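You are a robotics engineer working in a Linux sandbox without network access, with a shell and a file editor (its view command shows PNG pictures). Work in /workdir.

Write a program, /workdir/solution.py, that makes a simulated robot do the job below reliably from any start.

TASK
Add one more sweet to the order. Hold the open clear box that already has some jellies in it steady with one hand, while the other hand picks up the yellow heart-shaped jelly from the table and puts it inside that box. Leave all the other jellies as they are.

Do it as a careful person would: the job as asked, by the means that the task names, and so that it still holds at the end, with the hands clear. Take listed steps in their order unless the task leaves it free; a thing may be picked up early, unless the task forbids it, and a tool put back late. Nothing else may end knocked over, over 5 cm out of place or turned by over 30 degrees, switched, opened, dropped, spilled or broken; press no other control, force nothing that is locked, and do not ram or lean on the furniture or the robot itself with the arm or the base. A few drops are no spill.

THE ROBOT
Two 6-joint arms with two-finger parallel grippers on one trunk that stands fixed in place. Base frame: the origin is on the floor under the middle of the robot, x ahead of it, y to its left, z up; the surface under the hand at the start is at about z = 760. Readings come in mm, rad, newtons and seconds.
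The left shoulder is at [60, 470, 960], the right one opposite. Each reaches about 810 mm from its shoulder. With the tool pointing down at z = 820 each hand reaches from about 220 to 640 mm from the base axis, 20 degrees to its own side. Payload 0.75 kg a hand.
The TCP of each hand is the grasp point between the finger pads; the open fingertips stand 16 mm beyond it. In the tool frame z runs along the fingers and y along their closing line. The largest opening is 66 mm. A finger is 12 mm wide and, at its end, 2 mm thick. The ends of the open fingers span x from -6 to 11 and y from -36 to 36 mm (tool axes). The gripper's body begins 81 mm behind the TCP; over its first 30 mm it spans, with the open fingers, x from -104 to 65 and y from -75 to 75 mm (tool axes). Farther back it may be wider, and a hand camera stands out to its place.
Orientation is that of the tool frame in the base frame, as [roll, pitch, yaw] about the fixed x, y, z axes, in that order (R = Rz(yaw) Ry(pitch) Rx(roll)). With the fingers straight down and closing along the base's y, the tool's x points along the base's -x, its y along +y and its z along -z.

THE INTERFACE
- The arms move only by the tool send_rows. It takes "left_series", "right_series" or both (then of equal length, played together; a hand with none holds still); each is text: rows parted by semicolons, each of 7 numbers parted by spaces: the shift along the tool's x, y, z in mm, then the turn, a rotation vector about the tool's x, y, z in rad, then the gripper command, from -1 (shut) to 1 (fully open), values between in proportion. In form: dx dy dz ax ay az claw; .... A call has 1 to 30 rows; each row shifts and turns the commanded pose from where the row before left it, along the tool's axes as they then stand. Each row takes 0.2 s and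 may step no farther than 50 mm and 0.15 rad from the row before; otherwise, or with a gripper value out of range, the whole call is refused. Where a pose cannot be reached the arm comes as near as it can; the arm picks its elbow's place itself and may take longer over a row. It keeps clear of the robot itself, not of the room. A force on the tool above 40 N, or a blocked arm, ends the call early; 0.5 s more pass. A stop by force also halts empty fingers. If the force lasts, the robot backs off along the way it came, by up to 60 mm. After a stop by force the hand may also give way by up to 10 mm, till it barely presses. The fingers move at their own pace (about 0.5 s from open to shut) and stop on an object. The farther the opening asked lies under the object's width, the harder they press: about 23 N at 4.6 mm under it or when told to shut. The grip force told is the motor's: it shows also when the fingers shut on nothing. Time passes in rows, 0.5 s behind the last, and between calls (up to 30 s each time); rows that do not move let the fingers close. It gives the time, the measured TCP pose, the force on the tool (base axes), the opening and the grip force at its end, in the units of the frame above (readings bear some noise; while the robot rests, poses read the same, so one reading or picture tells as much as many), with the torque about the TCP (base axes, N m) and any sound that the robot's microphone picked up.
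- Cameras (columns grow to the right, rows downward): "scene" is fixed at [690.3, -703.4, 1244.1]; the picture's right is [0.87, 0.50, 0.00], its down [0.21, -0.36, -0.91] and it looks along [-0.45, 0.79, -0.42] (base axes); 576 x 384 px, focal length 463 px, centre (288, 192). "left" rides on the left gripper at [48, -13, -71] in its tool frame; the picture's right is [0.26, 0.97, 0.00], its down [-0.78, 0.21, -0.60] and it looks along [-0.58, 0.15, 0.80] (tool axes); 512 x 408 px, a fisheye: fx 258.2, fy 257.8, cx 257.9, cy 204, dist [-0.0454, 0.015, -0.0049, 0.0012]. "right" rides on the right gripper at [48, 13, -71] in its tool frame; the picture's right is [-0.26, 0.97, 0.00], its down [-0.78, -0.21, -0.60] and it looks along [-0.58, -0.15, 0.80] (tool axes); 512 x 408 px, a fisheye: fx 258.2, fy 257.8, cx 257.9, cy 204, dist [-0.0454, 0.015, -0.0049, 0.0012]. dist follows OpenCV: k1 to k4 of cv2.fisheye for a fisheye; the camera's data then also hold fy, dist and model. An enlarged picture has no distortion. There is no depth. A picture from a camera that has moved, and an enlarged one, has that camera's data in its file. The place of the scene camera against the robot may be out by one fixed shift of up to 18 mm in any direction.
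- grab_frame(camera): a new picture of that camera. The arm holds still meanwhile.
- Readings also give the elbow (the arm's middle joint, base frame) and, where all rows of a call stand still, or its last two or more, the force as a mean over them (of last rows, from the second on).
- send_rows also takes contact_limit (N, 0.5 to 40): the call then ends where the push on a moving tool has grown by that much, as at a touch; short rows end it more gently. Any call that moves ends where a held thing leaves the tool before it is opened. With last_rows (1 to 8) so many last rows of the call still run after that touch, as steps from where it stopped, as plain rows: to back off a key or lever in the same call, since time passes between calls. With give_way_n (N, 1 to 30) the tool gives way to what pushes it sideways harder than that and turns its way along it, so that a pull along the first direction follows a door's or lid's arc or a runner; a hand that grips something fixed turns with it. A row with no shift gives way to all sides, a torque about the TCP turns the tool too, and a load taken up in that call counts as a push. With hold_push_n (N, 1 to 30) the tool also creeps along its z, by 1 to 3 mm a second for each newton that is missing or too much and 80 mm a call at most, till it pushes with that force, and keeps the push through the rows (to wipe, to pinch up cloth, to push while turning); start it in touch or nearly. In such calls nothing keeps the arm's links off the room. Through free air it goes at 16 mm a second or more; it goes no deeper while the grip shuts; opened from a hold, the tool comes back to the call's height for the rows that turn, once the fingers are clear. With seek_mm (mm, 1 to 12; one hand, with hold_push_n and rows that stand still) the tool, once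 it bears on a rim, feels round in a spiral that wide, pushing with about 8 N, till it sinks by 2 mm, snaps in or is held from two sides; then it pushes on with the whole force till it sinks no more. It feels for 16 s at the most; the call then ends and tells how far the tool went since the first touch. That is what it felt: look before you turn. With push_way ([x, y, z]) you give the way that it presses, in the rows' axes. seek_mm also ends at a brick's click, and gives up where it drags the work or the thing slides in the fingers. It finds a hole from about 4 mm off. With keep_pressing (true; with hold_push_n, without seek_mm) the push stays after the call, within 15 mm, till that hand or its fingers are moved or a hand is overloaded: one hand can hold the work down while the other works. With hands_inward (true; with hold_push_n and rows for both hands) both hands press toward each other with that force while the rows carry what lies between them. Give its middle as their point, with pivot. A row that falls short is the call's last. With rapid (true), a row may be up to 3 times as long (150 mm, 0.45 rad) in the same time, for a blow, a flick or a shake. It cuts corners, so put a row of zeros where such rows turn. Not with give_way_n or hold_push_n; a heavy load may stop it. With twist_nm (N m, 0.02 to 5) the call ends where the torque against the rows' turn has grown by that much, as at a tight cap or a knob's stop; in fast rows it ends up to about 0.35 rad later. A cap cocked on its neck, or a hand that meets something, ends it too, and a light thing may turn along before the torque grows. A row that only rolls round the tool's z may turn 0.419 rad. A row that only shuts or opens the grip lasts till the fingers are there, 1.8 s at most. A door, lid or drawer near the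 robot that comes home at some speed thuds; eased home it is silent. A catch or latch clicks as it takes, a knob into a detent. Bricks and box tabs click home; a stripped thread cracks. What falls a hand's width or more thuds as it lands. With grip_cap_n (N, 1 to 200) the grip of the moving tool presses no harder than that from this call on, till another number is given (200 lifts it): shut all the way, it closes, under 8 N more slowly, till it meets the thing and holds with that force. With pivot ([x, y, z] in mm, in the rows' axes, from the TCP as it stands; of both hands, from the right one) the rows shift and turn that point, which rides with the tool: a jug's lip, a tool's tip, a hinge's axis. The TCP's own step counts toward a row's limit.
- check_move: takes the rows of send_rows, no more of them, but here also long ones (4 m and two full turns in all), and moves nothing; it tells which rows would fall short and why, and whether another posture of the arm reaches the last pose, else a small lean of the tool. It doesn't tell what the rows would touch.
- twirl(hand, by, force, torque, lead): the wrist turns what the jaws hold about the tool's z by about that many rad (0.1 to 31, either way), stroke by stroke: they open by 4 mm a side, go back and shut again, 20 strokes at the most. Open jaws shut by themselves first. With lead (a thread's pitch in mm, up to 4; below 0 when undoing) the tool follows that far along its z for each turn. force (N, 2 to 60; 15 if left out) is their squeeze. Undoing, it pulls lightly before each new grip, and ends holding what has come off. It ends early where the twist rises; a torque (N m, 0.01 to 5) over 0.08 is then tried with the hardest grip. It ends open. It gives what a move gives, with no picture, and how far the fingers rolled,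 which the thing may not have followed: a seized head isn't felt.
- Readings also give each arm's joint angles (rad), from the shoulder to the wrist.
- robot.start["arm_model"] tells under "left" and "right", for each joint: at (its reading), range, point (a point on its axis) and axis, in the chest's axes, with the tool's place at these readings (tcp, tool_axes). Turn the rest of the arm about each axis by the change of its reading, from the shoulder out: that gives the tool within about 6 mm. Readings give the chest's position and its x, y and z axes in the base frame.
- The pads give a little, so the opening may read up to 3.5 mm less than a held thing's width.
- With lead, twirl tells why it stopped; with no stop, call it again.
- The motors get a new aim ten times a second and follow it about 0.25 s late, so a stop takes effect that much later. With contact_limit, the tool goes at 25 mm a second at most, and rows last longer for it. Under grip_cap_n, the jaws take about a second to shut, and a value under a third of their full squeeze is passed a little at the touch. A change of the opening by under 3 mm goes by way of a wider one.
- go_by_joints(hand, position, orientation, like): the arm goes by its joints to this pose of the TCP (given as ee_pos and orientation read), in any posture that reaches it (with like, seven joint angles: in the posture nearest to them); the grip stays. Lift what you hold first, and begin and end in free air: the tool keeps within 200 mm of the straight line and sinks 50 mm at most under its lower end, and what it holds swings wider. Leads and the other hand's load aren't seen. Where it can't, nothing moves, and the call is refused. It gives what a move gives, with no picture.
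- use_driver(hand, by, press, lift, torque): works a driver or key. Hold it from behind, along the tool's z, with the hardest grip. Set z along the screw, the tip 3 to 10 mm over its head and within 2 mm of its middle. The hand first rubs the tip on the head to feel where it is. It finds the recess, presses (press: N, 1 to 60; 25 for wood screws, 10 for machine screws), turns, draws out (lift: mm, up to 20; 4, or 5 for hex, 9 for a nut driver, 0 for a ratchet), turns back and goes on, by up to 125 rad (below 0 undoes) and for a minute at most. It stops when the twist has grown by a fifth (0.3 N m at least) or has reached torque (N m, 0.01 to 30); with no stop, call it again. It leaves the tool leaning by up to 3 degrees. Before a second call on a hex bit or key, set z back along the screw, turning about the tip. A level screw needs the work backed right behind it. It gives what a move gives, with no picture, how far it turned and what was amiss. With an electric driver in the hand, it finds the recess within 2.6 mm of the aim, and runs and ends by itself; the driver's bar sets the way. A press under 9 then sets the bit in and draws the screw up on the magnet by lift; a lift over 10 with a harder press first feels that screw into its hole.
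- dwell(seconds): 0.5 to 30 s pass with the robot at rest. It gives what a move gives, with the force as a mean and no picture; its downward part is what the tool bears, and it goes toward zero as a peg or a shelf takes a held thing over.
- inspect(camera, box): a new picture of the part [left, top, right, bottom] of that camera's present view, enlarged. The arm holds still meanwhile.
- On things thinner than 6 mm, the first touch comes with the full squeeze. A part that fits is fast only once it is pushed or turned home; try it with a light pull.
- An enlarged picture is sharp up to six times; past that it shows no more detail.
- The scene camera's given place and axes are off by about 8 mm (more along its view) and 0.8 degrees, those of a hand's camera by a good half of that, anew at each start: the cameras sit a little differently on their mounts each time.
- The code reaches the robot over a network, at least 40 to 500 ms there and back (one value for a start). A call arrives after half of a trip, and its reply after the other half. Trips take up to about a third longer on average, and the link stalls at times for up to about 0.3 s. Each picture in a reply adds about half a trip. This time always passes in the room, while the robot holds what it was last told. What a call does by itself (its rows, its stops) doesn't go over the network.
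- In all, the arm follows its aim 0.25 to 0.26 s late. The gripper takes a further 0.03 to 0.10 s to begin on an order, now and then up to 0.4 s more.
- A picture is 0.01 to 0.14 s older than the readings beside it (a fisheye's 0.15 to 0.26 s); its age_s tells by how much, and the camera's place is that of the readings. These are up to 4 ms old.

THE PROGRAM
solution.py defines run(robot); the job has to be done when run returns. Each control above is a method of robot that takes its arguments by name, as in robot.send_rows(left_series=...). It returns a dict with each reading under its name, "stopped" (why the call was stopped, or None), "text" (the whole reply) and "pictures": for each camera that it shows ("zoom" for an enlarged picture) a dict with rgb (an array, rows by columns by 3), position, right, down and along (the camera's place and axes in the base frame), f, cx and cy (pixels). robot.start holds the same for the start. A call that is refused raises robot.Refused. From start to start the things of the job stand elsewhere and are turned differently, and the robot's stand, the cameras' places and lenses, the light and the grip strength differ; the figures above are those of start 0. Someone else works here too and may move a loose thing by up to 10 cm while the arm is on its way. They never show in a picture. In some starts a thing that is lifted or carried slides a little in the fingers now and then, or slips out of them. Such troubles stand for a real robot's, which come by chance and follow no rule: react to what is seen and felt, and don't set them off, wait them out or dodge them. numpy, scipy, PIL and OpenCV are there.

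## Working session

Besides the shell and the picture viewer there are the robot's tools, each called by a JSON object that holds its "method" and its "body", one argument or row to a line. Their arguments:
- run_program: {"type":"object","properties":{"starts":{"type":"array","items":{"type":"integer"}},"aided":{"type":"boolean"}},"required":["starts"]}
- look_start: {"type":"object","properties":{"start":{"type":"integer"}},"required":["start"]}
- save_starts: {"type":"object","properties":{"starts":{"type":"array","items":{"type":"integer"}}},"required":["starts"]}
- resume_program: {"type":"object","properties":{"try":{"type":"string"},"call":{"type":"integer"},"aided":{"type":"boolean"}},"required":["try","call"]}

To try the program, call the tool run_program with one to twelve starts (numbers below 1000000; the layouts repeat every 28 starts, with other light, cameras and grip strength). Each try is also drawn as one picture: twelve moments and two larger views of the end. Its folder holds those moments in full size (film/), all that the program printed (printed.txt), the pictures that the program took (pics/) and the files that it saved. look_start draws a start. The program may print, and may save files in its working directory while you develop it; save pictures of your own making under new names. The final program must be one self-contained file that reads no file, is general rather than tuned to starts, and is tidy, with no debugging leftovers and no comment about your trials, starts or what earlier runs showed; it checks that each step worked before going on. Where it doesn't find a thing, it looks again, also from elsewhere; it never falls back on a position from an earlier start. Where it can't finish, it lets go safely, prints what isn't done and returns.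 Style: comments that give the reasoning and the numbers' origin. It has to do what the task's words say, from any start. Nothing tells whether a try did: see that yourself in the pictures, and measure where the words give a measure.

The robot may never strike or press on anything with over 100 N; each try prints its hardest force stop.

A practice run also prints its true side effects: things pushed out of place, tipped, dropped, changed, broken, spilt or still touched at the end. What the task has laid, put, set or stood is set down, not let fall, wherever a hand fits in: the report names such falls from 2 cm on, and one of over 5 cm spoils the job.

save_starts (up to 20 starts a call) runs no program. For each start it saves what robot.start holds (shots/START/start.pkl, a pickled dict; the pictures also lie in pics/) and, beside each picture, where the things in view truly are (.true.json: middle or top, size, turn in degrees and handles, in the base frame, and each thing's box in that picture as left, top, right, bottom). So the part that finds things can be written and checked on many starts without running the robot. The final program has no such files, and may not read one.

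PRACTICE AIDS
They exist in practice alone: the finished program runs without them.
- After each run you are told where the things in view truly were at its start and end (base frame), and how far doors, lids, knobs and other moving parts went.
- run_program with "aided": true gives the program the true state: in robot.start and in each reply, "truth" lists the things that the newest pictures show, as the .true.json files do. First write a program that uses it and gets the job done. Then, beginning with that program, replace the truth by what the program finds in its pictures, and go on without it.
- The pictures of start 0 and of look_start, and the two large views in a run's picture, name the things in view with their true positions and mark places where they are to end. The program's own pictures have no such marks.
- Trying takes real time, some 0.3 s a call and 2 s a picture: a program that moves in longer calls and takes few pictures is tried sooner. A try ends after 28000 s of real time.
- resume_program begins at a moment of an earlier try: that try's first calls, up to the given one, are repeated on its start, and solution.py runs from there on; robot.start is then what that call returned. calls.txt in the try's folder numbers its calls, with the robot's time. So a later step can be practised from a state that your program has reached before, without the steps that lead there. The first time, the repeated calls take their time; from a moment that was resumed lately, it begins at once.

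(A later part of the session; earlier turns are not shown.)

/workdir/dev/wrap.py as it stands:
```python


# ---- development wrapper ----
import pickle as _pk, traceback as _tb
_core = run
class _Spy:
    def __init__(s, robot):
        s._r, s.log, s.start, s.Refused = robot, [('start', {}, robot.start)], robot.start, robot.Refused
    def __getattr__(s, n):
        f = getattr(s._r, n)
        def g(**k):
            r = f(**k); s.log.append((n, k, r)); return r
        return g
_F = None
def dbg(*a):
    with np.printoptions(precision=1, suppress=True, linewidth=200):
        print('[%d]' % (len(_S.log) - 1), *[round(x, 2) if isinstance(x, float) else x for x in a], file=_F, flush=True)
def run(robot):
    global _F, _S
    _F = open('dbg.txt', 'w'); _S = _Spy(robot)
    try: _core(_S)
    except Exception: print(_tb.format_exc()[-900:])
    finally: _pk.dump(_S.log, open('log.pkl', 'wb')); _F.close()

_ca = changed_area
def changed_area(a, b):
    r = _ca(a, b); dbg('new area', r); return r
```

{"method": "run_program", "body": {
  "starts": [6001,6002,6003,6004,6005,6006,6007,6008,6009,6010,6012,6013]
}}

```text
start 6001: the program ran to its end; ended at 160 s after 59 calls; force stops 0; side effects: none; picture: runs/031_start6001/film.png
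truly, at the start (base frame, mm): order box middle [430.0, -47.0, 808.0], turned 55.0 degrees; heart jelly middle [403.0, 158.0, 769.0]; flower jelly middle [527.0, 129.0, 794.0]; order box lid middle [619.0, 124.0, 870.0], turned 118.0 degrees; flower jelly middle [367.0, -66.0, 793.0]; ring jelly middle [527.0, 128.0, 774.0]; box lid middle [621.0, 119.0, 858.0], turned 116.0 degrees; dahlia jelly middle [576.0, 149.0, 795.0]; daisy jelly middle [435.0, 4.0, 792.0]; shell jelly middle [545.0, 75.0, 794.0]; swirl jelly middle [367.0, -66.0, 774.0]; star jelly middle [577.0, 153.0, 773.0]; heart jelly middle [435.0, 4.0, 772.0]; ring jelly middle [545.0, 75.0, 774.0]; shell jelly middle [451.0, -66.0, 794.0]; flower jelly middle [406.0, -36.0, 772.0]
truly, at the end (base frame, mm): order box middle [430.0, -48.0, 808.0], turned 54.0 degrees; heart jelly middle [383.0, 14.0, 772.0]; dessert fork middle [425.0, -255.0, 764.0], turned 76.0 degrees; flower jelly middle [366.0, -67.0, 793.0]; ring jelly middle [454.0, -136.0, 774.0]; star jelly middle [411.0, -100.0, 773.0]; swirl jelly middle [367.0, -68.0, 774.0]; shell jelly middle [450.0, -69.0, 794.0]; crumpled tissue middle [508.0, -322.0, 772.0]; flower jelly middle [527.0, 129.0, 794.0]; rose jelly middle [452.0, -70.0, 773.0]; daisy jelly middle [495.0, -104.0, 772.0]; flower jelly middle [406.0, -39.0, 772.0]; barcode sticker middle [540.0, -96.0, 806.0], turned 61.0 degrees; ring jelly middle [527.0, 128.0, 774.0]; daisy jelly middle [435.0, 2.0, 792.0]

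start 6002: the program ran to its end; ended at 145 s after 61 calls; force stops 0; side effects: none; picture: runs/031_start6002/film.png
truly, at the start (base frame, mm): order box middle [430.0, -147.0, 808.0], turned 55.0 degrees; heart jelly middle [397.0, 137.0, 769.0]; flower jelly middle [527.0, 29.0, 794.0]; flower jelly middle [367.0, -166.0, 793.0]; ring jelly middle [527.0, 28.0, 774.0]; order box lid middle [619.0, 24.0, 870.0], turned 118.0 degrees; daisy jelly middle [435.0, -96.0, 792.0]; dahlia jelly middle [576.0, 49.0, 795.0]; box lid middle [621.0, 19.0, 858.0], turned 116.0 degrees; shell jelly middle [545.0, -25.0, 794.0]; swirl jelly middle [367.0, -166.0, 774.0]; heart jelly middle [435.0, -96.0, 772.0]; star jelly middle [577.0, 53.0, 773.0]; flower jelly middle [406.0, -136.0, 772.0]; ring jelly middle [545.0, -25.0, 774.0]; shell jelly middle [451.0, -166.0, 794.0]
truly, at the end (base frame, mm): order box middle [430.0, -147.0, 808.0], turned 54.0 degrees; heart jelly middle [382.0, -108.0, 772.0]; flower jelly middle [366.0, -167.0, 793.0]; swirl jelly middle [366.0, -167.0, 774.0]; star jelly middle [412.0, -198.0, 773.0]; shell jelly middle [450.0, -168.0, 794.0]; ring jelly middle [454.0, -234.0, 774.0]; flower jelly middle [406.0, -138.0, 772.0]; rose jelly middle [452.0, -169.0, 773.0]; daisy jelly middle [435.0, -97.0, 792.0]; dessert fork middle [425.0, -355.0, 764.0], turned 76.0 degrees; daisy jelly middle [495.0, -203.0, 772.0]; barcode sticker middle [540.0, -195.0, 806.0], turned 61.0 degrees; heart jelly middle [435.0, -98.0, 772.0]; dahlia jelly middle [483.0, -127.0, 773.0]; flower jelly middle [527.0, -159.0, 772.0]

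start 6003: the program ran to its end; ended at 159 s after 59 calls; force stops 0; side effects: none; picture: runs/031_start6003/film.png
truly, at the start (base frame, mm): order box middle [430.0, -147.0, 808.0], turned 55.0 degrees; heart jelly middle [341.0, 157.0, 769.0]; flower jelly middle [367.0, -166.0, 793.0]; flower jelly middle [527.0, 29.0, 794.0]; ring jelly middle [527.0, 28.0, 774.0]; swirl jelly middle [367.0, -166.0, 774.0]; daisy jelly middle [435.0, -96.0, 792.0]; order box lid middle [619.0, 24.0, 870.0], turned 118.0 degrees; shell jelly middle [451.0, -166.0, 794.0]; dahlia jelly middle [576.0, 49.0, 795.0]; star jelly middle [413.0, -196.0, 773.0]; box lid middle [621.0, 19.0, 858.0], turned 116.0 degrees; shell jelly middle [545.0, -25.0, 794.0]; flower jelly middle [406.0, -136.0, 772.0]; heart jelly middle [435.0, -96.0, 772.0]; star jelly middle [577.0, 53.0, 773.0]
truly, at the end (base frame, mm): order box middle [431.0, -147.0, 808.0], turned 55.0 degrees; heart jelly middle [391.0, -93.0, 772.0]; flower jelly middle [368.0, -166.0, 793.0]; shell jelly middle [452.0, -166.0, 794.0]; star jelly middle [414.0, -196.0, 773.0]; swirl jelly middle [368.0, -166.0, 774.0]; ring jelly middle [458.0, -230.0, 774.0]; flower jelly middle [407.0, -136.0, 772.0]; rose jelly middle [454.0, -167.0, 773.0]; daisy jelly middle [436.0, -96.0, 792.0]; dessert fork middle [425.0, -355.0, 764.0], turned 76.0 degrees; barcode sticker middle [541.0, -194.0, 806.0], turned 62.0 degrees; daisy jelly middle [498.0, -198.0, 772.0]; heart jelly middle [436.0, -96.0, 772.0]; dahlia jelly middle [484.0, -124.0, 773.0]; flower jelly middle [529.0, -155.0, 772.0]

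start 6004: the program ran to its end; ended at 142 s after 59 calls; force stops 0; side effects: none; picture: runs/031_start6004/film.png
truly, at the start (base frame, mm): order box middle [480.0, -97.0, 808.0], turned 55.0 degrees; heart jelly middle [380.0, 102.0, 769.0]; flower jelly middle [417.0, -116.0, 793.0]; swirl jelly middle [417.0, -116.0, 774.0]; star jelly middle [463.0, -146.0, 773.0]; shell jelly middle [501.0, -116.0, 794.0]; daisy jelly middle [485.0, -46.0, 792.0]; flower jelly middle [456.0, -86.0, 772.0]; ring jelly middle [507.0, -180.0, 774.0]; heart jelly middle [485.0, -46.0, 772.0]; rose jelly middle [503.0, -117.0, 773.0]; dessert fork middle [475.0, -305.0, 764.0], turned 76.0 degrees; flower jelly middle [577.0, 79.0, 794.0]; daisy jelly middle [547.0, -148.0, 772.0]; barcode sticker middle [590.0, -145.0, 806.0], turned 62.0 degrees; dahlia jelly middle [533.0, -74.0, 773.0]
truly, at the end (base frame, mm): order box middle [480.0, -97.0, 808.0], turned 54.0 degrees; heart jelly middle [444.0, -40.0, 772.0]; flower jelly middle [417.0, -116.0, 793.0]; swirl jelly middle [417.0, -116.0, 774.0]; star jelly middle [463.0, -146.0, 773.0]; dessert fork middle [475.0, -305.0, 764.0], turned 76.0 degrees; shell jelly middle [501.0, -116.0, 794.0]; ring jelly middle [506.0, -181.0, 774.0]; flower jelly middle [456.0, -86.0, 772.0]; rose jelly middle [503.0, -117.0, 773.0]; daisy jelly middle [485.0, -46.0, 792.0]; daisy jelly middle [547.0, -149.0, 772.0]; barcode sticker middle [590.0, -145.0, 806.0], turned 62.0 degrees; heart jelly middle [485.0, -46.0, 772.0]; dahlia jelly middle [533.0, -74.0, 773.0]; crumpled tissue middle [558.0, -372.0, 772.0]

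start 6005: the program ran to its end; ended at 136 s after 60 calls; force stops 0; side effects: none; picture: runs/031_start6005/film.png
truly, at the start (base frame, mm): order box middle [430.0, -97.0, 808.0], turned 55.0 degrees; heart jelly middle [422.0, 189.0, 769.0]; flower jelly middle [367.0, -116.0, 793.0]; swirl jelly middle [367.0, -116.0, 774.0]; flower jelly middle [406.0, -86.0, 772.0]; flower jelly middle [527.0, 79.0, 794.0]; daisy jelly middle [435.0, -46.0, 792.0]; shell jelly middle [451.0, -116.0, 794.0]; star jelly middle [413.0, -146.0, 773.0]; ring jelly middle [527.0, 78.0, 774.0]; heart jelly middle [435.0, -46.0, 772.0]; rose jelly middle [453.0, -117.0, 773.0]; order box lid middle [619.0, 74.0, 870.0], turned 118.0 degrees; ring jelly middle [457.0, -180.0, 774.0]; shell jelly middle [545.0, 25.0, 794.0]; dahlia jelly middle [576.0, 99.0, 795.0]
truly, at the end (base frame, mm): order box middle [431.0, -97.0, 808.0], turned 55.0 degrees; heart jelly middle [384.0, -38.0, 772.0]; flower jelly middle [368.0, -115.0, 793.0]; star jelly middle [414.0, -146.0, 773.0]; swirl jelly middle [368.0, -116.0, 774.0]; dessert fork middle [425.0, -305.0, 764.0], turned 76.0 degrees; shell jelly middle [452.0, -116.0, 794.0]; ring jelly middle [457.0, -180.0, 774.0]; flower jelly middle [407.0, -86.0, 772.0]; rose jelly middle [454.0, -117.0, 773.0]; daisy jelly middle [498.0, -148.0, 772.0]; barcode sticker middle [541.0, -144.0, 806.0], turned 62.0 degrees; daisy jelly middle [436.0, -45.0, 792.0]; heart jelly middle [436.0, -46.0, 772.0]; crumpled tissue middle [508.0, -372.0, 772.0]; dahlia jelly middle [484.0, -74.0, 773.0]

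start 6006: the program ran to its end; ended at 286 s after 167 calls; force stops 0; side effects: none; picture: runs/031_start6006/film.png
truly, at the start (base frame, mm): order box middle [430.0, -47.0, 808.0], turned 55.0 degrees; heart jelly middle [327.0, 170.0, 769.0]; flower jelly middle [367.0, -66.0, 793.0]; swirl jelly middle [367.0, -66.0, 774.0]; daisy jelly middle [435.0, 4.0, 792.0]; star jelly middle [413.0, -96.0, 773.0]; flower jelly middle [527.0, 129.0, 794.0]; shell jelly middle [451.0, -66.0, 794.0]; heart jelly middle [435.0, 4.0, 772.0]; flower jelly middle [406.0, -36.0, 772.0]; ring jelly middle [527.0, 128.0, 774.0]; ring jelly middle [457.0, -130.0, 774.0]; shell jelly middle [545.0, 75.0, 794.0]; rose jelly middle [453.0, -67.0, 773.0]; order box lid middle [619.0, 124.0, 870.0], turned 118.0 degrees; box lid middle [621.0, 119.0, 858.0], turned 116.0 degrees
truly, at the end (base frame, mm): order box middle [430.0, -48.0, 808.0], turned 55.0 degrees; heart jelly middle [388.0, 25.0, 776.0]; dessert fork middle [425.0, -255.0, 764.0], turned 76.0 degrees; flower jelly middle [367.0, -67.0, 793.0]; star jelly middle [414.0, -97.0, 773.0]; ring jelly middle [458.0, -130.0, 774.0]; shell jelly middle [451.0, -66.0, 794.0]; swirl jelly middle [367.0, -67.0, 774.0]; flower jelly middle [527.0, 129.0, 794.0]; crumpled tissue middle [508.0, -322.0, 772.0]; rose jelly middle [453.0, -67.0, 773.0]; barcode sticker middle [540.0, -94.0, 806.0], turned 62.0 degrees; daisy jelly middle [498.0, -98.0, 772.0]; flower jelly middle [406.0, -36.0, 772.0]; order box lid middle [619.0, 124.0, 870.0], turned 118.0 degrees; ring jelly middle [527.0, 128.0, 774.0]
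Not done: the heart is not in the box, because it wasn't found on the table.

start 6007: the program ran to its end; ended at 140 s after 59 calls; force stops 0; side effects: none; picture: runs/031_start6007/film.png
truly, at the start (base frame, mm): order box middle [430.0, -147.0, 808.0], turned 55.0 degrees; heart jelly middle [378.0, 133.0, 769.0]; flower jelly middle [367.0, -166.0, 793.0]; swirl jelly middle [367.0, -166.0, 774.0]; shell jelly middle [451.0, -166.0, 794.0]; daisy jelly middle [435.0, -96.0, 792.0]; flower jelly middle [406.0, -136.0, 772.0]; star jelly middle [413.0, -196.0, 773.0]; heart jelly middle [435.0, -96.0, 772.0]; rose jelly middle [453.0, -167.0, 773.0]; ring jelly middle [457.0, -230.0, 774.0]; dahlia jelly middle [483.0, -124.0, 773.0]; flower jelly middle [527.0, 29.0, 794.0]; barcode sticker middle [540.0, -195.0, 806.0], turned 62.0 degrees; daisy jelly middle [497.0, -198.0, 772.0]; order box lid middle [619.0, 24.0, 870.0], turned 118.0 degrees
truly, at the end (base frame, mm): order box middle [430.0, -146.0, 808.0], turned 55.0 degrees; heart jelly middle [384.0, -106.0, 772.0]; flower jelly middle [368.0, -165.0, 793.0]; swirl jelly middle [368.0, -165.0, 774.0]; shell jelly middle [452.0, -165.0, 794.0]; star jelly middle [414.0, -195.0, 773.0]; ring jelly middle [458.0, -229.0, 774.0]; flower jelly middle [407.0, -135.0, 772.0]; rose jelly middle [454.0, -166.0, 773.0]; daisy jelly middle [435.0, -94.0, 792.0]; barcode sticker middle [541.0, -193.0, 806.0], turned 62.0 degrees; dessert fork middle [425.0, -355.0, 764.0], turned 76.0 degrees; daisy jelly middle [498.0, -197.0, 772.0]; heart jelly middle [435.0, -95.0, 772.0]; dahlia jelly middle [484.0, -123.0, 773.0]; flower jelly middle [528.0, -153.0, 772.0]

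start 6008: the program ran to its end; ended at 162 s after 60 calls; force stops 0; side effects: none; picture: runs/031_start6008/film.png
truly, at the start (base frame, mm): order box middle [430.0, -147.0, 808.0], turned 55.0 degrees; heart jelly middle [310.0, 199.0, 769.0]; flower jelly middle [367.0, -166.0, 793.0]; swirl jelly middle [367.0, -166.0, 774.0]; shell jelly middle [451.0, -166.0, 794.0]; daisy jelly middle [435.0, -96.0, 792.0]; flower jelly middle [406.0, -136.0, 772.0]; star jelly middle [413.0, -196.0, 773.0]; flower jelly middle [527.0, 29.0, 794.0]; heart jelly middle [435.0, -96.0, 772.0]; rose jelly middle [453.0, -167.0, 773.0]; ring jelly middle [527.0, 28.0, 774.0]; order box lid middle [619.0, 24.0, 870.0], turned 118.0 degrees; ring jelly middle [457.0, -230.0, 774.0]; dahlia jelly middle [576.0, 49.0, 795.0]; box lid middle [621.0, 19.0, 858.0], turned 116.0 degrees
truly, at the end (base frame, mm): order box middle [431.0, -146.0, 808.0], turned 54.0 degrees; heart jelly middle [382.0, -108.0, 772.0]; flower jelly middle [368.0, -164.0, 793.0]; swirl jelly middle [368.0, -164.0, 774.0]; star jelly middle [414.0, -194.0, 773.0]; shell jelly middle [453.0, -165.0, 794.0]; ring jelly middle [458.0, -229.0, 774.0]; flower jelly middle [408.0, -134.0, 772.0]; rose jelly middle [454.0, -166.0, 773.0]; daisy jelly middle [436.0, -94.0, 792.0]; dessert fork middle [425.0, -355.0, 764.0], turned 76.0 degrees; barcode sticker middle [541.0, -194.0, 806.0], turned 61.0 degrees; daisy jelly middle [498.0, -197.0, 772.0]; heart jelly middle [437.0, -95.0, 772.0]; dahlia jelly middle [485.0, -123.0, 773.0]; flower jelly middle [529.0, -154.0, 772.0]

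start 6009: the program ran to its end; ended at 147 s after 61 calls; force stops 0; side effects: none; picture: runs/031_start6009/film.png
truly, at the start (base frame, mm): order box middle [430.0, -97.0, 808.0], turned 55.0 degrees; heart jelly middle [414.0, 118.0, 769.0]; flower jelly middle [367.0, -116.0, 793.0]; swirl jelly middle [367.0, -116.0, 774.0]; flower jelly middle [527.0, 79.0, 794.0]; daisy jelly middle [435.0, -46.0, 792.0]; shell jelly middle [451.0, -116.0, 794.0]; star jelly middle [413.0, -146.0, 773.0]; flower jelly middle [406.0, -86.0, 772.0]; ring jelly middle [527.0, 78.0, 774.0]; heart jelly middle [435.0, -46.0, 772.0]; order box lid middle [619.0, 74.0, 870.0], turned 118.0 degrees; ring jelly middle [457.0, -180.0, 774.0]; shell jelly middle [545.0, 25.0, 794.0]; rose jelly middle [453.0, -117.0, 773.0]; box lid middle [621.0, 69.0, 858.0], turned 116.0 degrees
truly, at the end (base frame, mm): order box middle [430.0, -97.0, 808.0], turned 55.0 degrees; heart jelly middle [390.0, -32.0, 772.0]; flower jelly middle [367.0, -115.0, 793.0]; star jelly middle [414.0, -146.0, 773.0]; swirl jelly middle [368.0, -116.0, 774.0]; shell jelly middle [452.0, -116.0, 794.0]; dessert fork middle [425.0, -305.0, 764.0], turned 76.0 degrees; ring jelly middle [457.0, -180.0, 774.0]; flower jelly middle [407.0, -86.0, 772.0]; rose jelly middle [454.0, -117.0, 773.0]; barcode sticker middle [541.0, -144.0, 806.0], turned 62.0 degrees; daisy jelly middle [498.0, -148.0, 772.0]; daisy jelly middle [435.0, -45.0, 792.0]; heart jelly middle [435.0, -46.0, 772.0]; dahlia jelly middle [484.0, -74.0, 773.0]; crumpled tissue middle [508.0, -372.0, 772.0]

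start 6010: the program ran to its end; ended at 148 s after 61 calls; force stops 0; side effects: none; picture: runs/031_start6010/film.png
truly, at the start (base frame, mm): order box middle [430.0, -47.0, 808.0], turned 55.0 degrees; heart jelly middle [425.0, 149.0, 769.0]; daisy jelly middle [435.0, 4.0, 792.0]; flower jelly middle [367.0, -66.0, 793.0]; flower jelly middle [527.0, 129.0, 794.0]; heart jelly middle [435.0, 4.0, 772.0]; swirl jelly middle [367.0, -66.0, 774.0]; flower jelly middle [406.0, -36.0, 772.0]; ring jelly middle [527.0, 128.0, 774.0]; star jelly middle [413.0, -96.0, 773.0]; shell jelly middle [545.0, 75.0, 794.0]; order box lid middle [619.0, 124.0, 870.0], turned 118.0 degrees; shell jelly middle [451.0, -66.0, 794.0]; box lid middle [621.0, 119.0, 858.0], turned 116.0 degrees; dahlia jelly middle [576.0, 149.0, 795.0]; dahlia jelly middle [483.0, -24.0, 773.0]
truly, at the end (base frame, mm): order box middle [430.0, -46.0, 808.0], turned 55.0 degrees; heart jelly middle [379.0, 23.0, 772.0]; dessert fork middle [425.0, -255.0, 764.0], turned 76.0 degrees; flower jelly middle [367.0, -65.0, 793.0]; star jelly middle [413.0, -95.0, 773.0]; ring jelly middle [457.0, -129.0, 774.0]; swirl jelly middle [367.0, -65.0, 774.0]; shell jelly middle [451.0, -65.0, 794.0]; flower jelly middle [527.0, 129.0, 794.0]; crumpled tissue middle [508.0, -322.0, 772.0]; rose jelly middle [453.0, -66.0, 773.0]; flower jelly middle [406.0, -35.0, 772.0]; barcode sticker middle [540.0, -93.0, 806.0], turned 62.0 degrees; daisy jelly middle [497.0, -97.0, 772.0]; ring jelly middle [527.0, 128.0, 774.0]; order box lid middle [619.0, 124.0, 870.0], turned 118.0 degrees

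start 6012: the program ran to its end; ended at 150 s after 59 calls; force stops 0; side effects: none; picture: runs/031_start6012/film.png
truly, at the start (base frame, mm): order box middle [430.0, -47.0, 808.0], turned 55.0 degrees; heart jelly middle [353.0, 167.0, 769.0]; flower jelly middle [367.0, -66.0, 793.0]; swirl jelly middle [367.0, -66.0, 774.0]; star jelly middle [413.0, -96.0, 773.0]; shell jelly middle [451.0, -66.0, 794.0]; daisy jelly middle [435.0, 4.0, 792.0]; ring jelly middle [457.0, -130.0, 774.0]; flower jelly middle [406.0, -36.0, 772.0]; dessert fork middle [425.0, -255.0, 764.0], turned 76.0 degrees; rose jelly middle [453.0, -67.0, 773.0]; flower jelly middle [527.0, 129.0, 794.0]; heart jelly middle [435.0, 4.0, 772.0]; daisy jelly middle [497.0, -98.0, 772.0]; barcode sticker middle [540.0, -95.0, 806.0], turned 62.0 degrees; shell jelly middle [545.0, 75.0, 794.0]
truly, at the end (base frame, mm): order box middle [430.0, -46.0, 808.0], turned 55.0 degrees; heart jelly middle [385.0, 18.0, 772.0]; dessert fork middle [425.0, -255.0, 764.0], turned 76.0 degrees; flower jelly middle [367.0, -64.0, 793.0]; ring jelly middle [457.0, -129.0, 774.0]; star jelly middle [414.0, -95.0, 773.0]; shell jelly middle [452.0, -64.0, 794.0]; swirl jelly middle [368.0, -65.0, 774.0]; crumpled tissue middle [508.0, -322.0, 772.0]; flower jelly middle [527.0, 129.0, 794.0]; rose jelly middle [454.0, -66.0, 773.0]; barcode sticker middle [541.0, -93.0, 806.0], turned 62.0 degrees; daisy jelly middle [498.0, -97.0, 772.0]; flower jelly middle [407.0, -35.0, 772.0]; ring jelly middle [527.0, 128.0, 774.0]; order box lid middle [619.0, 124.0, 870.0], turned 118.0 degrees

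start 6013: the program ran to its end; ended at 159 s after 69 calls; force stops 0; side effects: none; picture: runs/031_start6013/film.png
truly, at the start (base frame, mm): order box middle [480.0, -197.0, 808.0], turned 55.0 degrees; heart jelly middle [480.0, 140.0, 769.0]; flower jelly middle [577.0, -21.0, 794.0]; flower jelly middle [417.0, -216.0, 793.0]; daisy jelly middle [485.0, -146.0, 792.0]; ring jelly middle [577.0, -22.0, 774.0]; heart jelly middle [485.0, -146.0, 772.0]; swirl jelly middle [417.0, -216.0, 774.0]; order box lid middle [669.0, -25.0, 870.0], turned 118.0 degrees; dahlia jelly middle [626.0, 0.0, 795.0]; shell jelly middle [595.0, -74.0, 794.0]; box lid middle [671.0, -31.0, 858.0], turned 116.0 degrees; flower jelly middle [457.0, -186.0, 772.0]; shell jelly middle [501.0, -216.0, 794.0]; star jelly middle [627.0, 3.0, 773.0]; star jelly middle [463.0, -246.0, 773.0]
truly, at the end (base frame, mm): order box middle [474.0, -191.0, 808.0], turned 57.0 degrees; heart jelly middle [430.0, -148.0, 772.0]; flower jelly middle [412.0, -213.0, 793.0]; swirl jelly middle [412.0, -213.0, 774.0]; shell jelly middle [496.0, -209.0, 794.0]; star jelly middle [460.0, -241.0, 773.0]; flower jelly middle [450.0, -181.0, 772.0]; daisy jelly middle [477.0, -140.0, 792.0]; rose jelly middle [498.0, -210.0, 773.0]; heart jelly middle [477.0, -140.0, 772.0]; ring jelly middle [505.0, -273.0, 774.0]; dahlia jelly middle [526.0, -166.0, 773.0]; daisy jelly middle [544.0, -240.0, 772.0]; barcode sticker middle [587.0, -233.0, 806.0], turned 64.0 degrees; dessert fork middle [475.0, -405.0, 764.0], turned 76.0 degrees; flower jelly middle [572.0, -195.0, 772.0]
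```

View /workdir/runs/031_start6006/film.png

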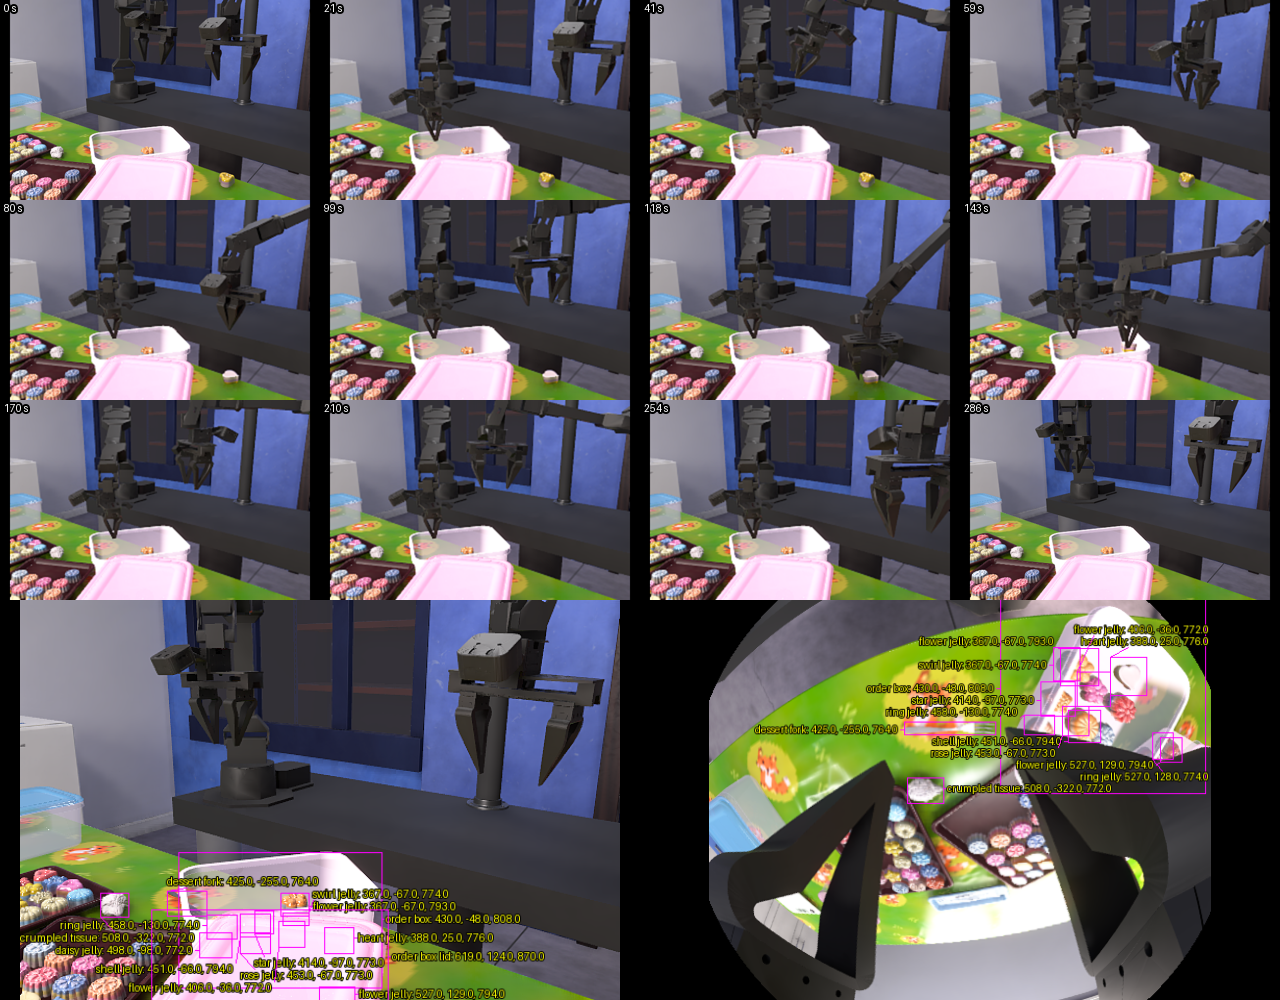

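```bash
cd /workdir && ls runs/031_start6006 runs/031_start6006/pics | head -150; cut -c1-150 runs/031_start6006/calls.txt | sed -n 1,70p
```

```text
runs/031_start6006:
calls.txt
film
film.png
pics
printed.txt
solution.py

runs/031_start6006/pics:
000_left.json
000_left.png
000_right.json
000_right.png
000_scene.json
000_scene.png
002_right.json
002_right.png
005_right.json
005_right.png
008_right.json
008_right.png
010_right.json
010_right.png
012_right.json
012_right.png
015_right.json
015_right.png
026_left.json
026_left.png
029_left.json
029_left.png
030_zoom.json
030_zoom.png
033_left.json
033_left.png
036_left.json
036_left.png
038_left.json
038_left.png
041_left.json
041_left.png
043_left.json
043_left.png
045_left.json
045_left.png
056_left.json
056_left.png
057_zoom.json
057_zoom.png
061_left.json
061_left.png
064_left.json
064_left.png
067_left.json
067_left.png
069_left.json
069_left.png
071_left.json
071_left.png
074_left.json
074_left.png
083_left.json
083_left.png
085_left.json
085_left.png
087_left.json
087_left.png
096_left.json
096_left.png
098_left.json
098_left.png
099_zoom.json
099_zoom.png
101_zoom.json
101_zoom.png
102_zoom.json
102_zoom.png
103_zoom.json
103_zoom.png
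105_left.json
105_left.png
106_zoom.json
106_zoom.png
107_zoom.json
107_zoom.png
108_zoom.json
108_zoom.png
109_zoom.json
109_zoom.png
112_left.json
112_left.png
113_zoom.json
113_zoom.png
114_zoom.json
114_zoom.png
115_zoom.json
115_zoom.png
116_zoom.json
116_zoom.png
118_left.json
118_left.png
119_zoom.json
119_zoom.png
120_zoom.json
120_zoom.png
121_zoom.json
121_zoom.png
122_zoom.json
122_zoom.png
125_left.json
125_left.png
126_zoom.json
126_zoom.png
127_zoom.json
127_zoom.png
128_zoom.json
128_zoom.png
129_zoom.json
129_zoom.png
131_left.json
131_left.png
132_zoom.json
132_zoom.png
133_zoom.json
133_zoom.png
134_zoom.json
134_zoom.png
136_zoom.json
136_zoom.png
139_left.json
139_left.png
140_zoom.json
140_zoom.png
141_zoom.json
141_zoom.png
142_zoom.json
142_zoom.png
143_zoom.json
143_zoom.png
146_left.json
146_left.png
147_zoom.json
147_zoom.png
148_zoom.json
148_zoom.png
149_zoom.json
149_zoom.png
150_zoom.json
150_zoom.png
152_left.json
1 3.4 s send_rows
2 3.4 s grab_frame
3 8.8 s send_rows
4 8.9 s grab_frame
5 14.0 s send_rows
6 14.0 s grab_frame
7 16.3 s send_rows
8 16.3 s grab_frame
9 18.4 s send_rows
10 18.4 s grab_frame
11 20.7 s send_rows
12 20.7 s grab_frame
13 23.0 s send_rows
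14 25.4 s send_rows
15 26.4 s dwell
16 27.9 s send_rows
17 34.5 s send_rows
18 41.1 s send_rows
19 42.0 s send_rows
20 42.1 s grab_frame
21 46.7 s send_rows
22 46.8 s grab_frame
23 47.2 s inspect
24 53.2 s send_rows
25 53.3 s grab_frame
26 58.6 s send_rows
27 58.7 s grab_frame
28 62.1 s send_rows
29 62.2 s grab_frame
30 65.0 s send_rows
31 65.1 s grab_frame
32 67.4 s send_rows
33 67.4 s grab_frame
34 69.6 s send_rows
35 69.7 s grab_frame
36 74.0 s send_rows
37 76.3 s send_rows
38 78.3 s send_rows
39 79.6 s send_rows
40 81.4 s send_rows
41 88.0 s send_rows
42 92.5 s send_rows
43 92.6 s grab_frame
44 93.0 s inspect
45 98.7 s send_rows
46 98.8 s grab_frame
47 104.2 s send_rows
48 104.2 s grab_frame
49 110.0 s send_rows
50 110.1 s grab_frame
51 112.9 s send_rows
52 113.0 s grab_frame
53 115.4 s send_rows
54 115.4 s grab_frame
55 117.8 s send_rows
56 117.9 s grab_frame
57 123.0 s send_rows
58 126.3 s send_rows
59 128.1 s send_rows
60 129.1 s dwell
61 136.3 s send_rows
62 139.8 s send_rows
63 139.9 s grab_frame
64 141.5 s send_rows
65 141.6 s grab_frame
66 143.4 s send_rows
67 143.5 s grab_frame
68 145.3 s send_rows
69 147.5 s send_rows
70 149.5 s send_rows
```

```bash
cd /workdir && python -c "
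import cv2, numpy as np
d='runs/031_start6006/pics/'
ims=[cv2.resize(cv2.imread(d+n+'.png'),(512,408)) for n in ['026_left','096_left','045_left','056_left','074_left','087_left']]
cv2.imwrite('/tmp/m6006.png', np.vstack([np.hstack(ims[:3]),np.hstack(ims[3:])]))
"; ls dev src; cat runs/031_start6006/pics/096_left.json; sed -n 68,82p runs/031_start6006/calls.txt; tail -12 runs/031_start6006/calls.txt; ls runs/031_start6006/pics | tail -8
```

```text
dev:
boxfit0.py
boxshape.py
build.sh
data.py
err.py
final.sh
fing0.py
fing1.py
fing2.py
floors.pkl
floors.py
floors2.py
floors3.py
floors4.py
gaps.py
geo.py
grid.py
h.py
head.py
heart0.py
heart1.py
holder.py
inject.py
inject_modes.py
inject_stand.py
kin.py
lag.py
lag2.py
margins.py
marks.py
modes.py
mont.py
obs.pkl
outline.py
pairs.pkl
pairs.py
pert.txt
plan0.py
rep.py
show.py
sub.py
summ.py
sysid.py
t_diff.py
t_fit.py
t_fp.py
t_held.py
t_held2.py
t_mount.py
t_mount2.py
t_pert.py
t_reg.py
t_shift.py
t_shift2.py
t_st.py
t_track.py
t_track2.py
tops.pkl
tops.py
wrap.py

src:
a_head.py
b_vision.py
c_arm.py
d_plan.py
e_job.py
{"position": [433.3, 6.4, 1140.2], "right": [-0.3374, -0.9189, 0.2041], "down": [-0.8673, 0.3877, 0.3123], "along": [-0.3662, -0.0717, -0.9278], "f": 258.2, "cx": 257.9, "cy": 204.0, "fy": 257.8, "dist": [-0.0454, 0.015, -0.0049, 0.0012], "model": "fisheye", "age_s": 0.175}68 145.3 s send_rows
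69 147.5 s send_rows
70 149.5 s send_rows
71 152.2 s send_rows
72 154.8 s send_rows
73 157.2 s send_rows
74 157.2 s grab_frame
75 159.8 s send_rows
76 159.8 s grab_frame
77 160.3 s inspect
78 160.7 s inspect
79 161.2 s inspect
80 161.6 s inspect
81 165.6 s send_rows
82 165.6 s grab_frame
156 255.7 s grab_frame
157 256.2 s inspect
158 256.6 s inspect
159 257.0 s inspect
160 257.4 s inspect
161 263.3 s send_rows
162 263.3 s grab_frame
163 270.9 s send_rows
164 277.4 s send_rows
165 279.4 s send_rows
166 281.5 s send_rows
167 285.9 s send_rows
188_zoom.json
188_zoom.png
189_zoom.json
189_zoom.png
190_zoom.json
190_zoom.png
192_left.json
192_left.png
```

View /tmp/m6006.png

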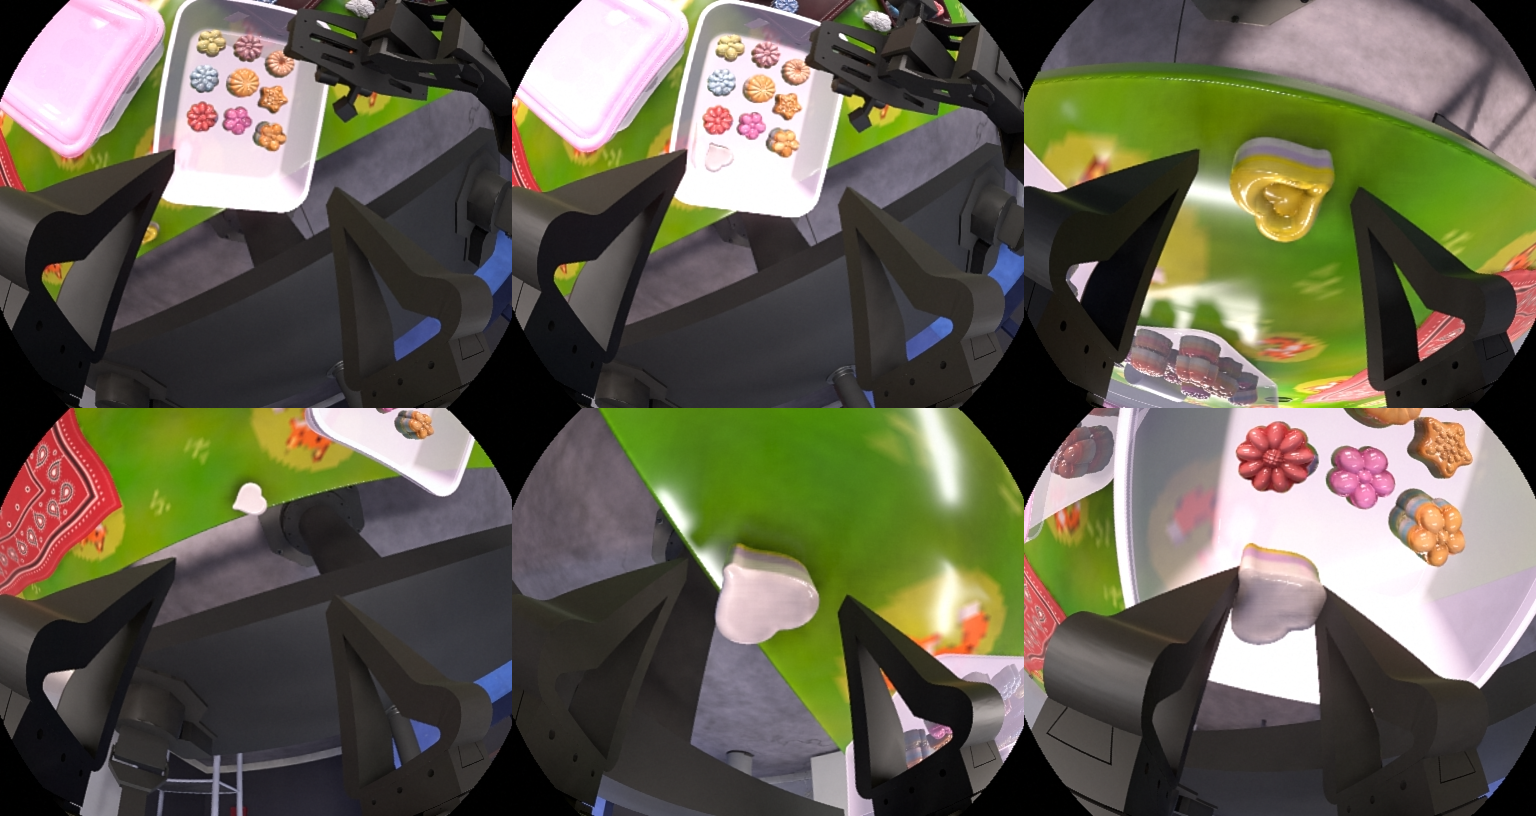

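```bash
cd /workdir && cp solution.py /tmp/solution_031.py && cat dev/build.sh dev/inject.py dev/rep.py; grep -n "dbg(\|# DEV" src/*.py | cut -c1-170; ls -d runs/030*; for d in runs/030*; do echo $d; grep -i "not done\|slipped\|changed" $d/printed.txt; done
```

```text
cd /workdir; cat src/[a-e]_*.py dev/wrap.py > solution.py; python -c "import solution"

_send = Arm.send
_N = {'n': 0}
def _drop_send(self, rows, **o):
    if self.side == 'left' and self.opening == 0 and 15 < self.gap < 45 and np.abs(rows).max() > 0:
        _N['n'] += 1
        rs = np.random.RandomState(int(self.robot.start['left_ee_pos'][2] * 10) % 1000)
        f = rs.uniform(*FRAC)
        if _N['n'] == 2:
            k = max(1, int(f * (len(rows) - 2)))
            ser = [" ".join("%.5f" % v for v in (*r, -1 if i < k - 2 else 0.17)) for i, r in enumerate(rows[:k])]
            ser += ['0 0 0 0 0 0 0.2'] * 4 + ['0 0 0 0 0 0 -1']
            while ser:
                m = len(ser) % 30 or 30
                self.read(self.robot.send_rows(left_series=';'.join(ser[:m]))); ser = ser[m:]
            dbg('STOP injected drop .........', f, self.tcp, self.gap)
            self.aim, self.slack = self.angles(self.read_tcp, self.read_axes), np.zeros(6)
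            return False
    return _send(self, rows, **o)
Arm.send = _drop_send
exec(open('/workdir/dev/h.py').read())
np.set_printoptions(precision=0,suppress=True,linewidth=200)
for d in sorted(glob.glob(f'/workdir/runs/{sys.argv[1]}_start*'),key=lambda d:int(d.split('start')[1])):
    T=Try(os.path.basename(d));s=int(T.name[9:]);o=['%d(%d)'%(s,s%28),'n%d'%len(T.L)]
    R=[(i,l[2]) for i,l in enumerate(T.L) if 'left_ee_pos' in l[2]]
    H=np.array([r['right_ee_pos'] for i,r in R if r['right_finger_gap']<14])
    if len(H):o+=['holder %.1f'%np.linalg.norm(H-H[0],axis=1).max()]
    F=max(np.linalg.norm(r[h+'_contact_force']) for i,r in R for h in('left','right'))
    o+=['F%.0f'%F,'stops',[(c,t[20:70]) for c,t in T.D if t.startswith('STOP')],'grips',len(T.lines('grip off')),'rel',*[n for c,n in T.lines('release')],'room',[float(n[6]) for c,n in T.lines('plan')][-1:],'new',[int(n[0]) for c,n in T.lines('new area')]]
    print(*o,open(d+'/printed.txt').read()[-300:].strip())
src/b_vision.py:160:    dbg('mount', arm.side, shift, agreement)
src/b_vision.py:186:    dbg('box', x[:3], np.degrees(x[3:]), seen, agreement)
src/b_vision.py:244:        dbg('free', box[:3], (hue_slope(floor) > 0.025).sum() / np.isfinite(floor[..., 0]).sum())
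src/b_vision.py:314:        dbg('heart', place[:3], np.degrees(place[3]), seen, agreement, np.array([100*f[2] for f in fits]))
src/b_vision.py:350:                dbg('band', place[:2], np.degrees(place[3]))
src/c_arm.py:104:                dbg('STOP', reply["stopped"] or reply["text"][-200:])
src/c_arm.py:134:            dbg(' go', self.side, tcp, self.tcp - tcp, 'reach %.1f' % np.linalg.norm(self.wrist - self.shoulder), self.gap)
src/c_arm.py:163:        dbg('fingers', self.side, self.gap)
src/d_plan.py:74:            if risk[best] == min(p[0] for p in plans): note = (drop, rooms[:, best])  # DEV
src/d_plan.py:75:    dbg('rooms', *note)
src/d_plan.py:112:                dbg('grip', np.degrees(lean), np.degrees(roll), room, jut)
src/e_job.py:169:        dbg('plan', self.spot[0], np.degrees(Rotation.from_matrix(self.spot[1] @ pointing_down(0)).as_euler('xyz')), room, heart.min(0), heart.max(0))
src/e_job.py:235:        dbg('grip off', off)
src/e_job.py:283:                dbg('release at', to_local(arm.box, arm.tcp + arm.axes @ (GRIP_DEPTH * UP)))
runs/030_start23
runs/030_start26
runs/030_start43
runs/030_start45
runs/030_start47
runs/030_start23
runs/030_start26
runs/030_start43
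runs/030_start45
runs/030_start47
```

```bash
cd /workdir && cat dev/t_diff.py dev/pairs.py | head -90; grep -n "heart_in_box" -B12 -A45 src/e_job.py | sed -n 1,75p
```

```text
exec(open('/workdir/dev/h.py').read())
P=pickle.load(open('/workdir/dev/pairs.pkl','rb'))
def change(before,now):
    b,n=np.log(before+20),np.log(now+20)
    b,n=b-.8*b.mean(2,keepdims=True),n-.8*n.mean(2,keepdims=True)
    n=n-np.nanmedian(n-b,(0,1))
    d=np.min([np.linalg.norm(n-np.roll(b,(i,j),(0,1)),axis=2) for i in range(-1,2) for j in range(-1,2)],0)
    return np.nan_to_num(d)
ims=[]
for n,c,rel,b,a in P:
    d=change(b,a);o=[]
    for th in (.05,.07,.1):
        o+=[int(ndimage.uniform_filter((d>th)[25:]*1.,21,mode='constant').max()*21*21*4)]
    print(n,c,rel,o)
    if n[:3]=='019':
        im=np.hstack([np.nan_to_num(b),np.nan_to_num(a),np.repeat(np.clip(d*1600,0,255)[...,None],3,2)]).astype(np.uint8)[::-1]
        im=cv2.resize(im,None,fx=2,fy=2);cv2.putText(im,f'{n[9:]}:{c}',(5,200),0,.7,(0,0,0),2);ims.append(im)
save('a.png',tile(ims,3,486,222))
exec(open('/workdir/dev/h.py').read())
VERB[0]=0
out=[]
for d in sorted(glob.glob('/workdir/runs/01[3-9]_start*')+glob.glob('/workdir/runs/0[2-9]?_start*')):
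    try: T=Try(os.path.basename(d))
    except Exception as e: continue
    cs=sorted({c for c,_ in T.lines('free') if T.L[c][1].get('camera')=='left'})
    news=[c for c,_ in T.lines('new area')]
    if not news: continue
    tops={}
    for c in cs:
        try:
            v=T.view(c);box,tilt=T.boxfit(c)
        except Exception as e: continue
        if to_local(box,np.array([60,470,960.]))[1]<0: box[3]+=np.pi
        tops[c]=floor_picture(v,box,tilt)
    h=[c for c,_ in T.lines('heart')]
    if not h: continue
    b=[c for c in tops if c<h[0]]
    if not b: continue
    rel=[c for c,_ in T.lines('release')]
    for c in news:
        if c in tops: out.append((T.name,c,any(r<c for r in rel),tops[b[-1]],tops[c]))
pickle.dump(out,open('/workdir/dev/pairs.pkl','wb'));print(len(out),[(o[0],o[1],o[2]) for o in out if not o[2]])
171-
172-    def draw_box_nearer(self, heart):
173-        """Far off, the picker leans too much to get down to the floor: slide the box toward it,
174-        by as little as gives a millimetre of clearance."""
175-        arm = self.picker
176-        way = unit((arm.shoulder - arm.box[:3]) * [1, 1, 0])
177-        shift = way * max(range(15, 170, 15),
178-                          key=lambda far: min(self.plan_spot(heart, far * way), 1) - far / 50)
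179-        self.slide_box(self.holder.tcp + shift)
180-        arm.box[:3] += shift
181-        self.plan_spot(heart)
182-
183:    def heart_in_box(self):
184-        """Flat, the heart covers 1200 mm2 of the floor; on its edge, about half of that."""
185-        return changed_area(self.before, self.view_floor()) > 300
186-
187-    # ---- taking the heart
188-
189-    def on_table(self, points):
190-        """Places outside the order box that the picker can get at."""
191-        outside = beyond_wall(to_local(self.picker.box, points)) > 8
192-        return outside & (length((points - self.picker.shoulder)[..., :2]) < 700)
193-
194-    def search_heart(self):
195-        """Scan the picker's side of the table from posts about a view's width apart, then from
196-        them again with the camera turned: (the heart's lie, its place, the views) or None."""
197-        arm, views = self.picker, []
198-        posts = [(400, 150), (330, 60), (430, 280), (520, 150), (300, 250), (560, 330)]
199-        lies = [FlatHeart(either_face=False)]
200-        if self.lost is not None:  # it has fallen there, and may lie any way up
201-            posts.insert(0, self.lost[:2])
202-            lies = [FlatHeart(either_face=True), StandingHeart()]
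203-        for yaw in arm.box[3] - np.radians([270, 180]):
204-            for post in posts:
205-                arm.hover([*post, TABLE], yaw, 260)
206-                view = arm.look()
207-                views.append(view)
208-                for lie in lies:
209-                    for guess in lie.candidates(view, self.on_table):
210-                        heart = lie.fit(arm.look_closely(view, guess[:3] + 12 * UP, 60), guess)
211-                        if heart is not None:
212-                            return lie, heart, views
213-        return None
214-
215-    def pick_heart(self, lie, heart, views):
216-        """One go at taking the heart. It may be moved meanwhile, so look at each stage."""
217-        arm = self.picker
218-        # Two more views, from other sides, show how near the boxes stand to it.
219-        for shift, yaw in (([40, -30, 0], -2.0), ([0, 0, 0], -0.6)):
220-            arm.hover(heart[:3] + shift, yaw, 230)
221-            views.append(arm.look())
222-        point, axes, room = plan_grip(arm, lie, heart, views)
223-        if room < -12:  # more than the margin that the boxes are given
224-            return False
225-        for rise in (140, 60, 25, 0):
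226-            above = to_base(heart, point - rise * axes[:, 2])
227-            goal = arm.reaching(above, turn(heart[3] * UP) @ axes, GRIP_DEPTH)
228-            seen = lie.fit(arm.look(), heart) if arm.approach(*goal, rise) else None
--
284-                arm.set_fingers(RELEASE_GAP)
285-                away = turn(arm.box[3] * UP) @ [0, -6, 50]  # up, and a little off the near wall
286-                arm.go(*arm.reaching(arm.tcp + away, arm.axes), pace=6, tolerance=20)
287-                return True
288-        raise Unfinished("it couldn't be lowered to the box's floor")
289-
290-    def put_heart_in(self):
291-        """Find, take and set down the heart; start over where it is moved or slips."""
292-        arm = self.picker
293-        for _ in range(8):
294-            found = self.search_heart()
295-            if found is None:
296:                if self.lost is None or not self.heart_in_box():
297-                    raise Unfinished("it wasn't found on the table")
298-                print("The heart is in the box, but it slipped from the fingers and fell there.")
299-                return
```

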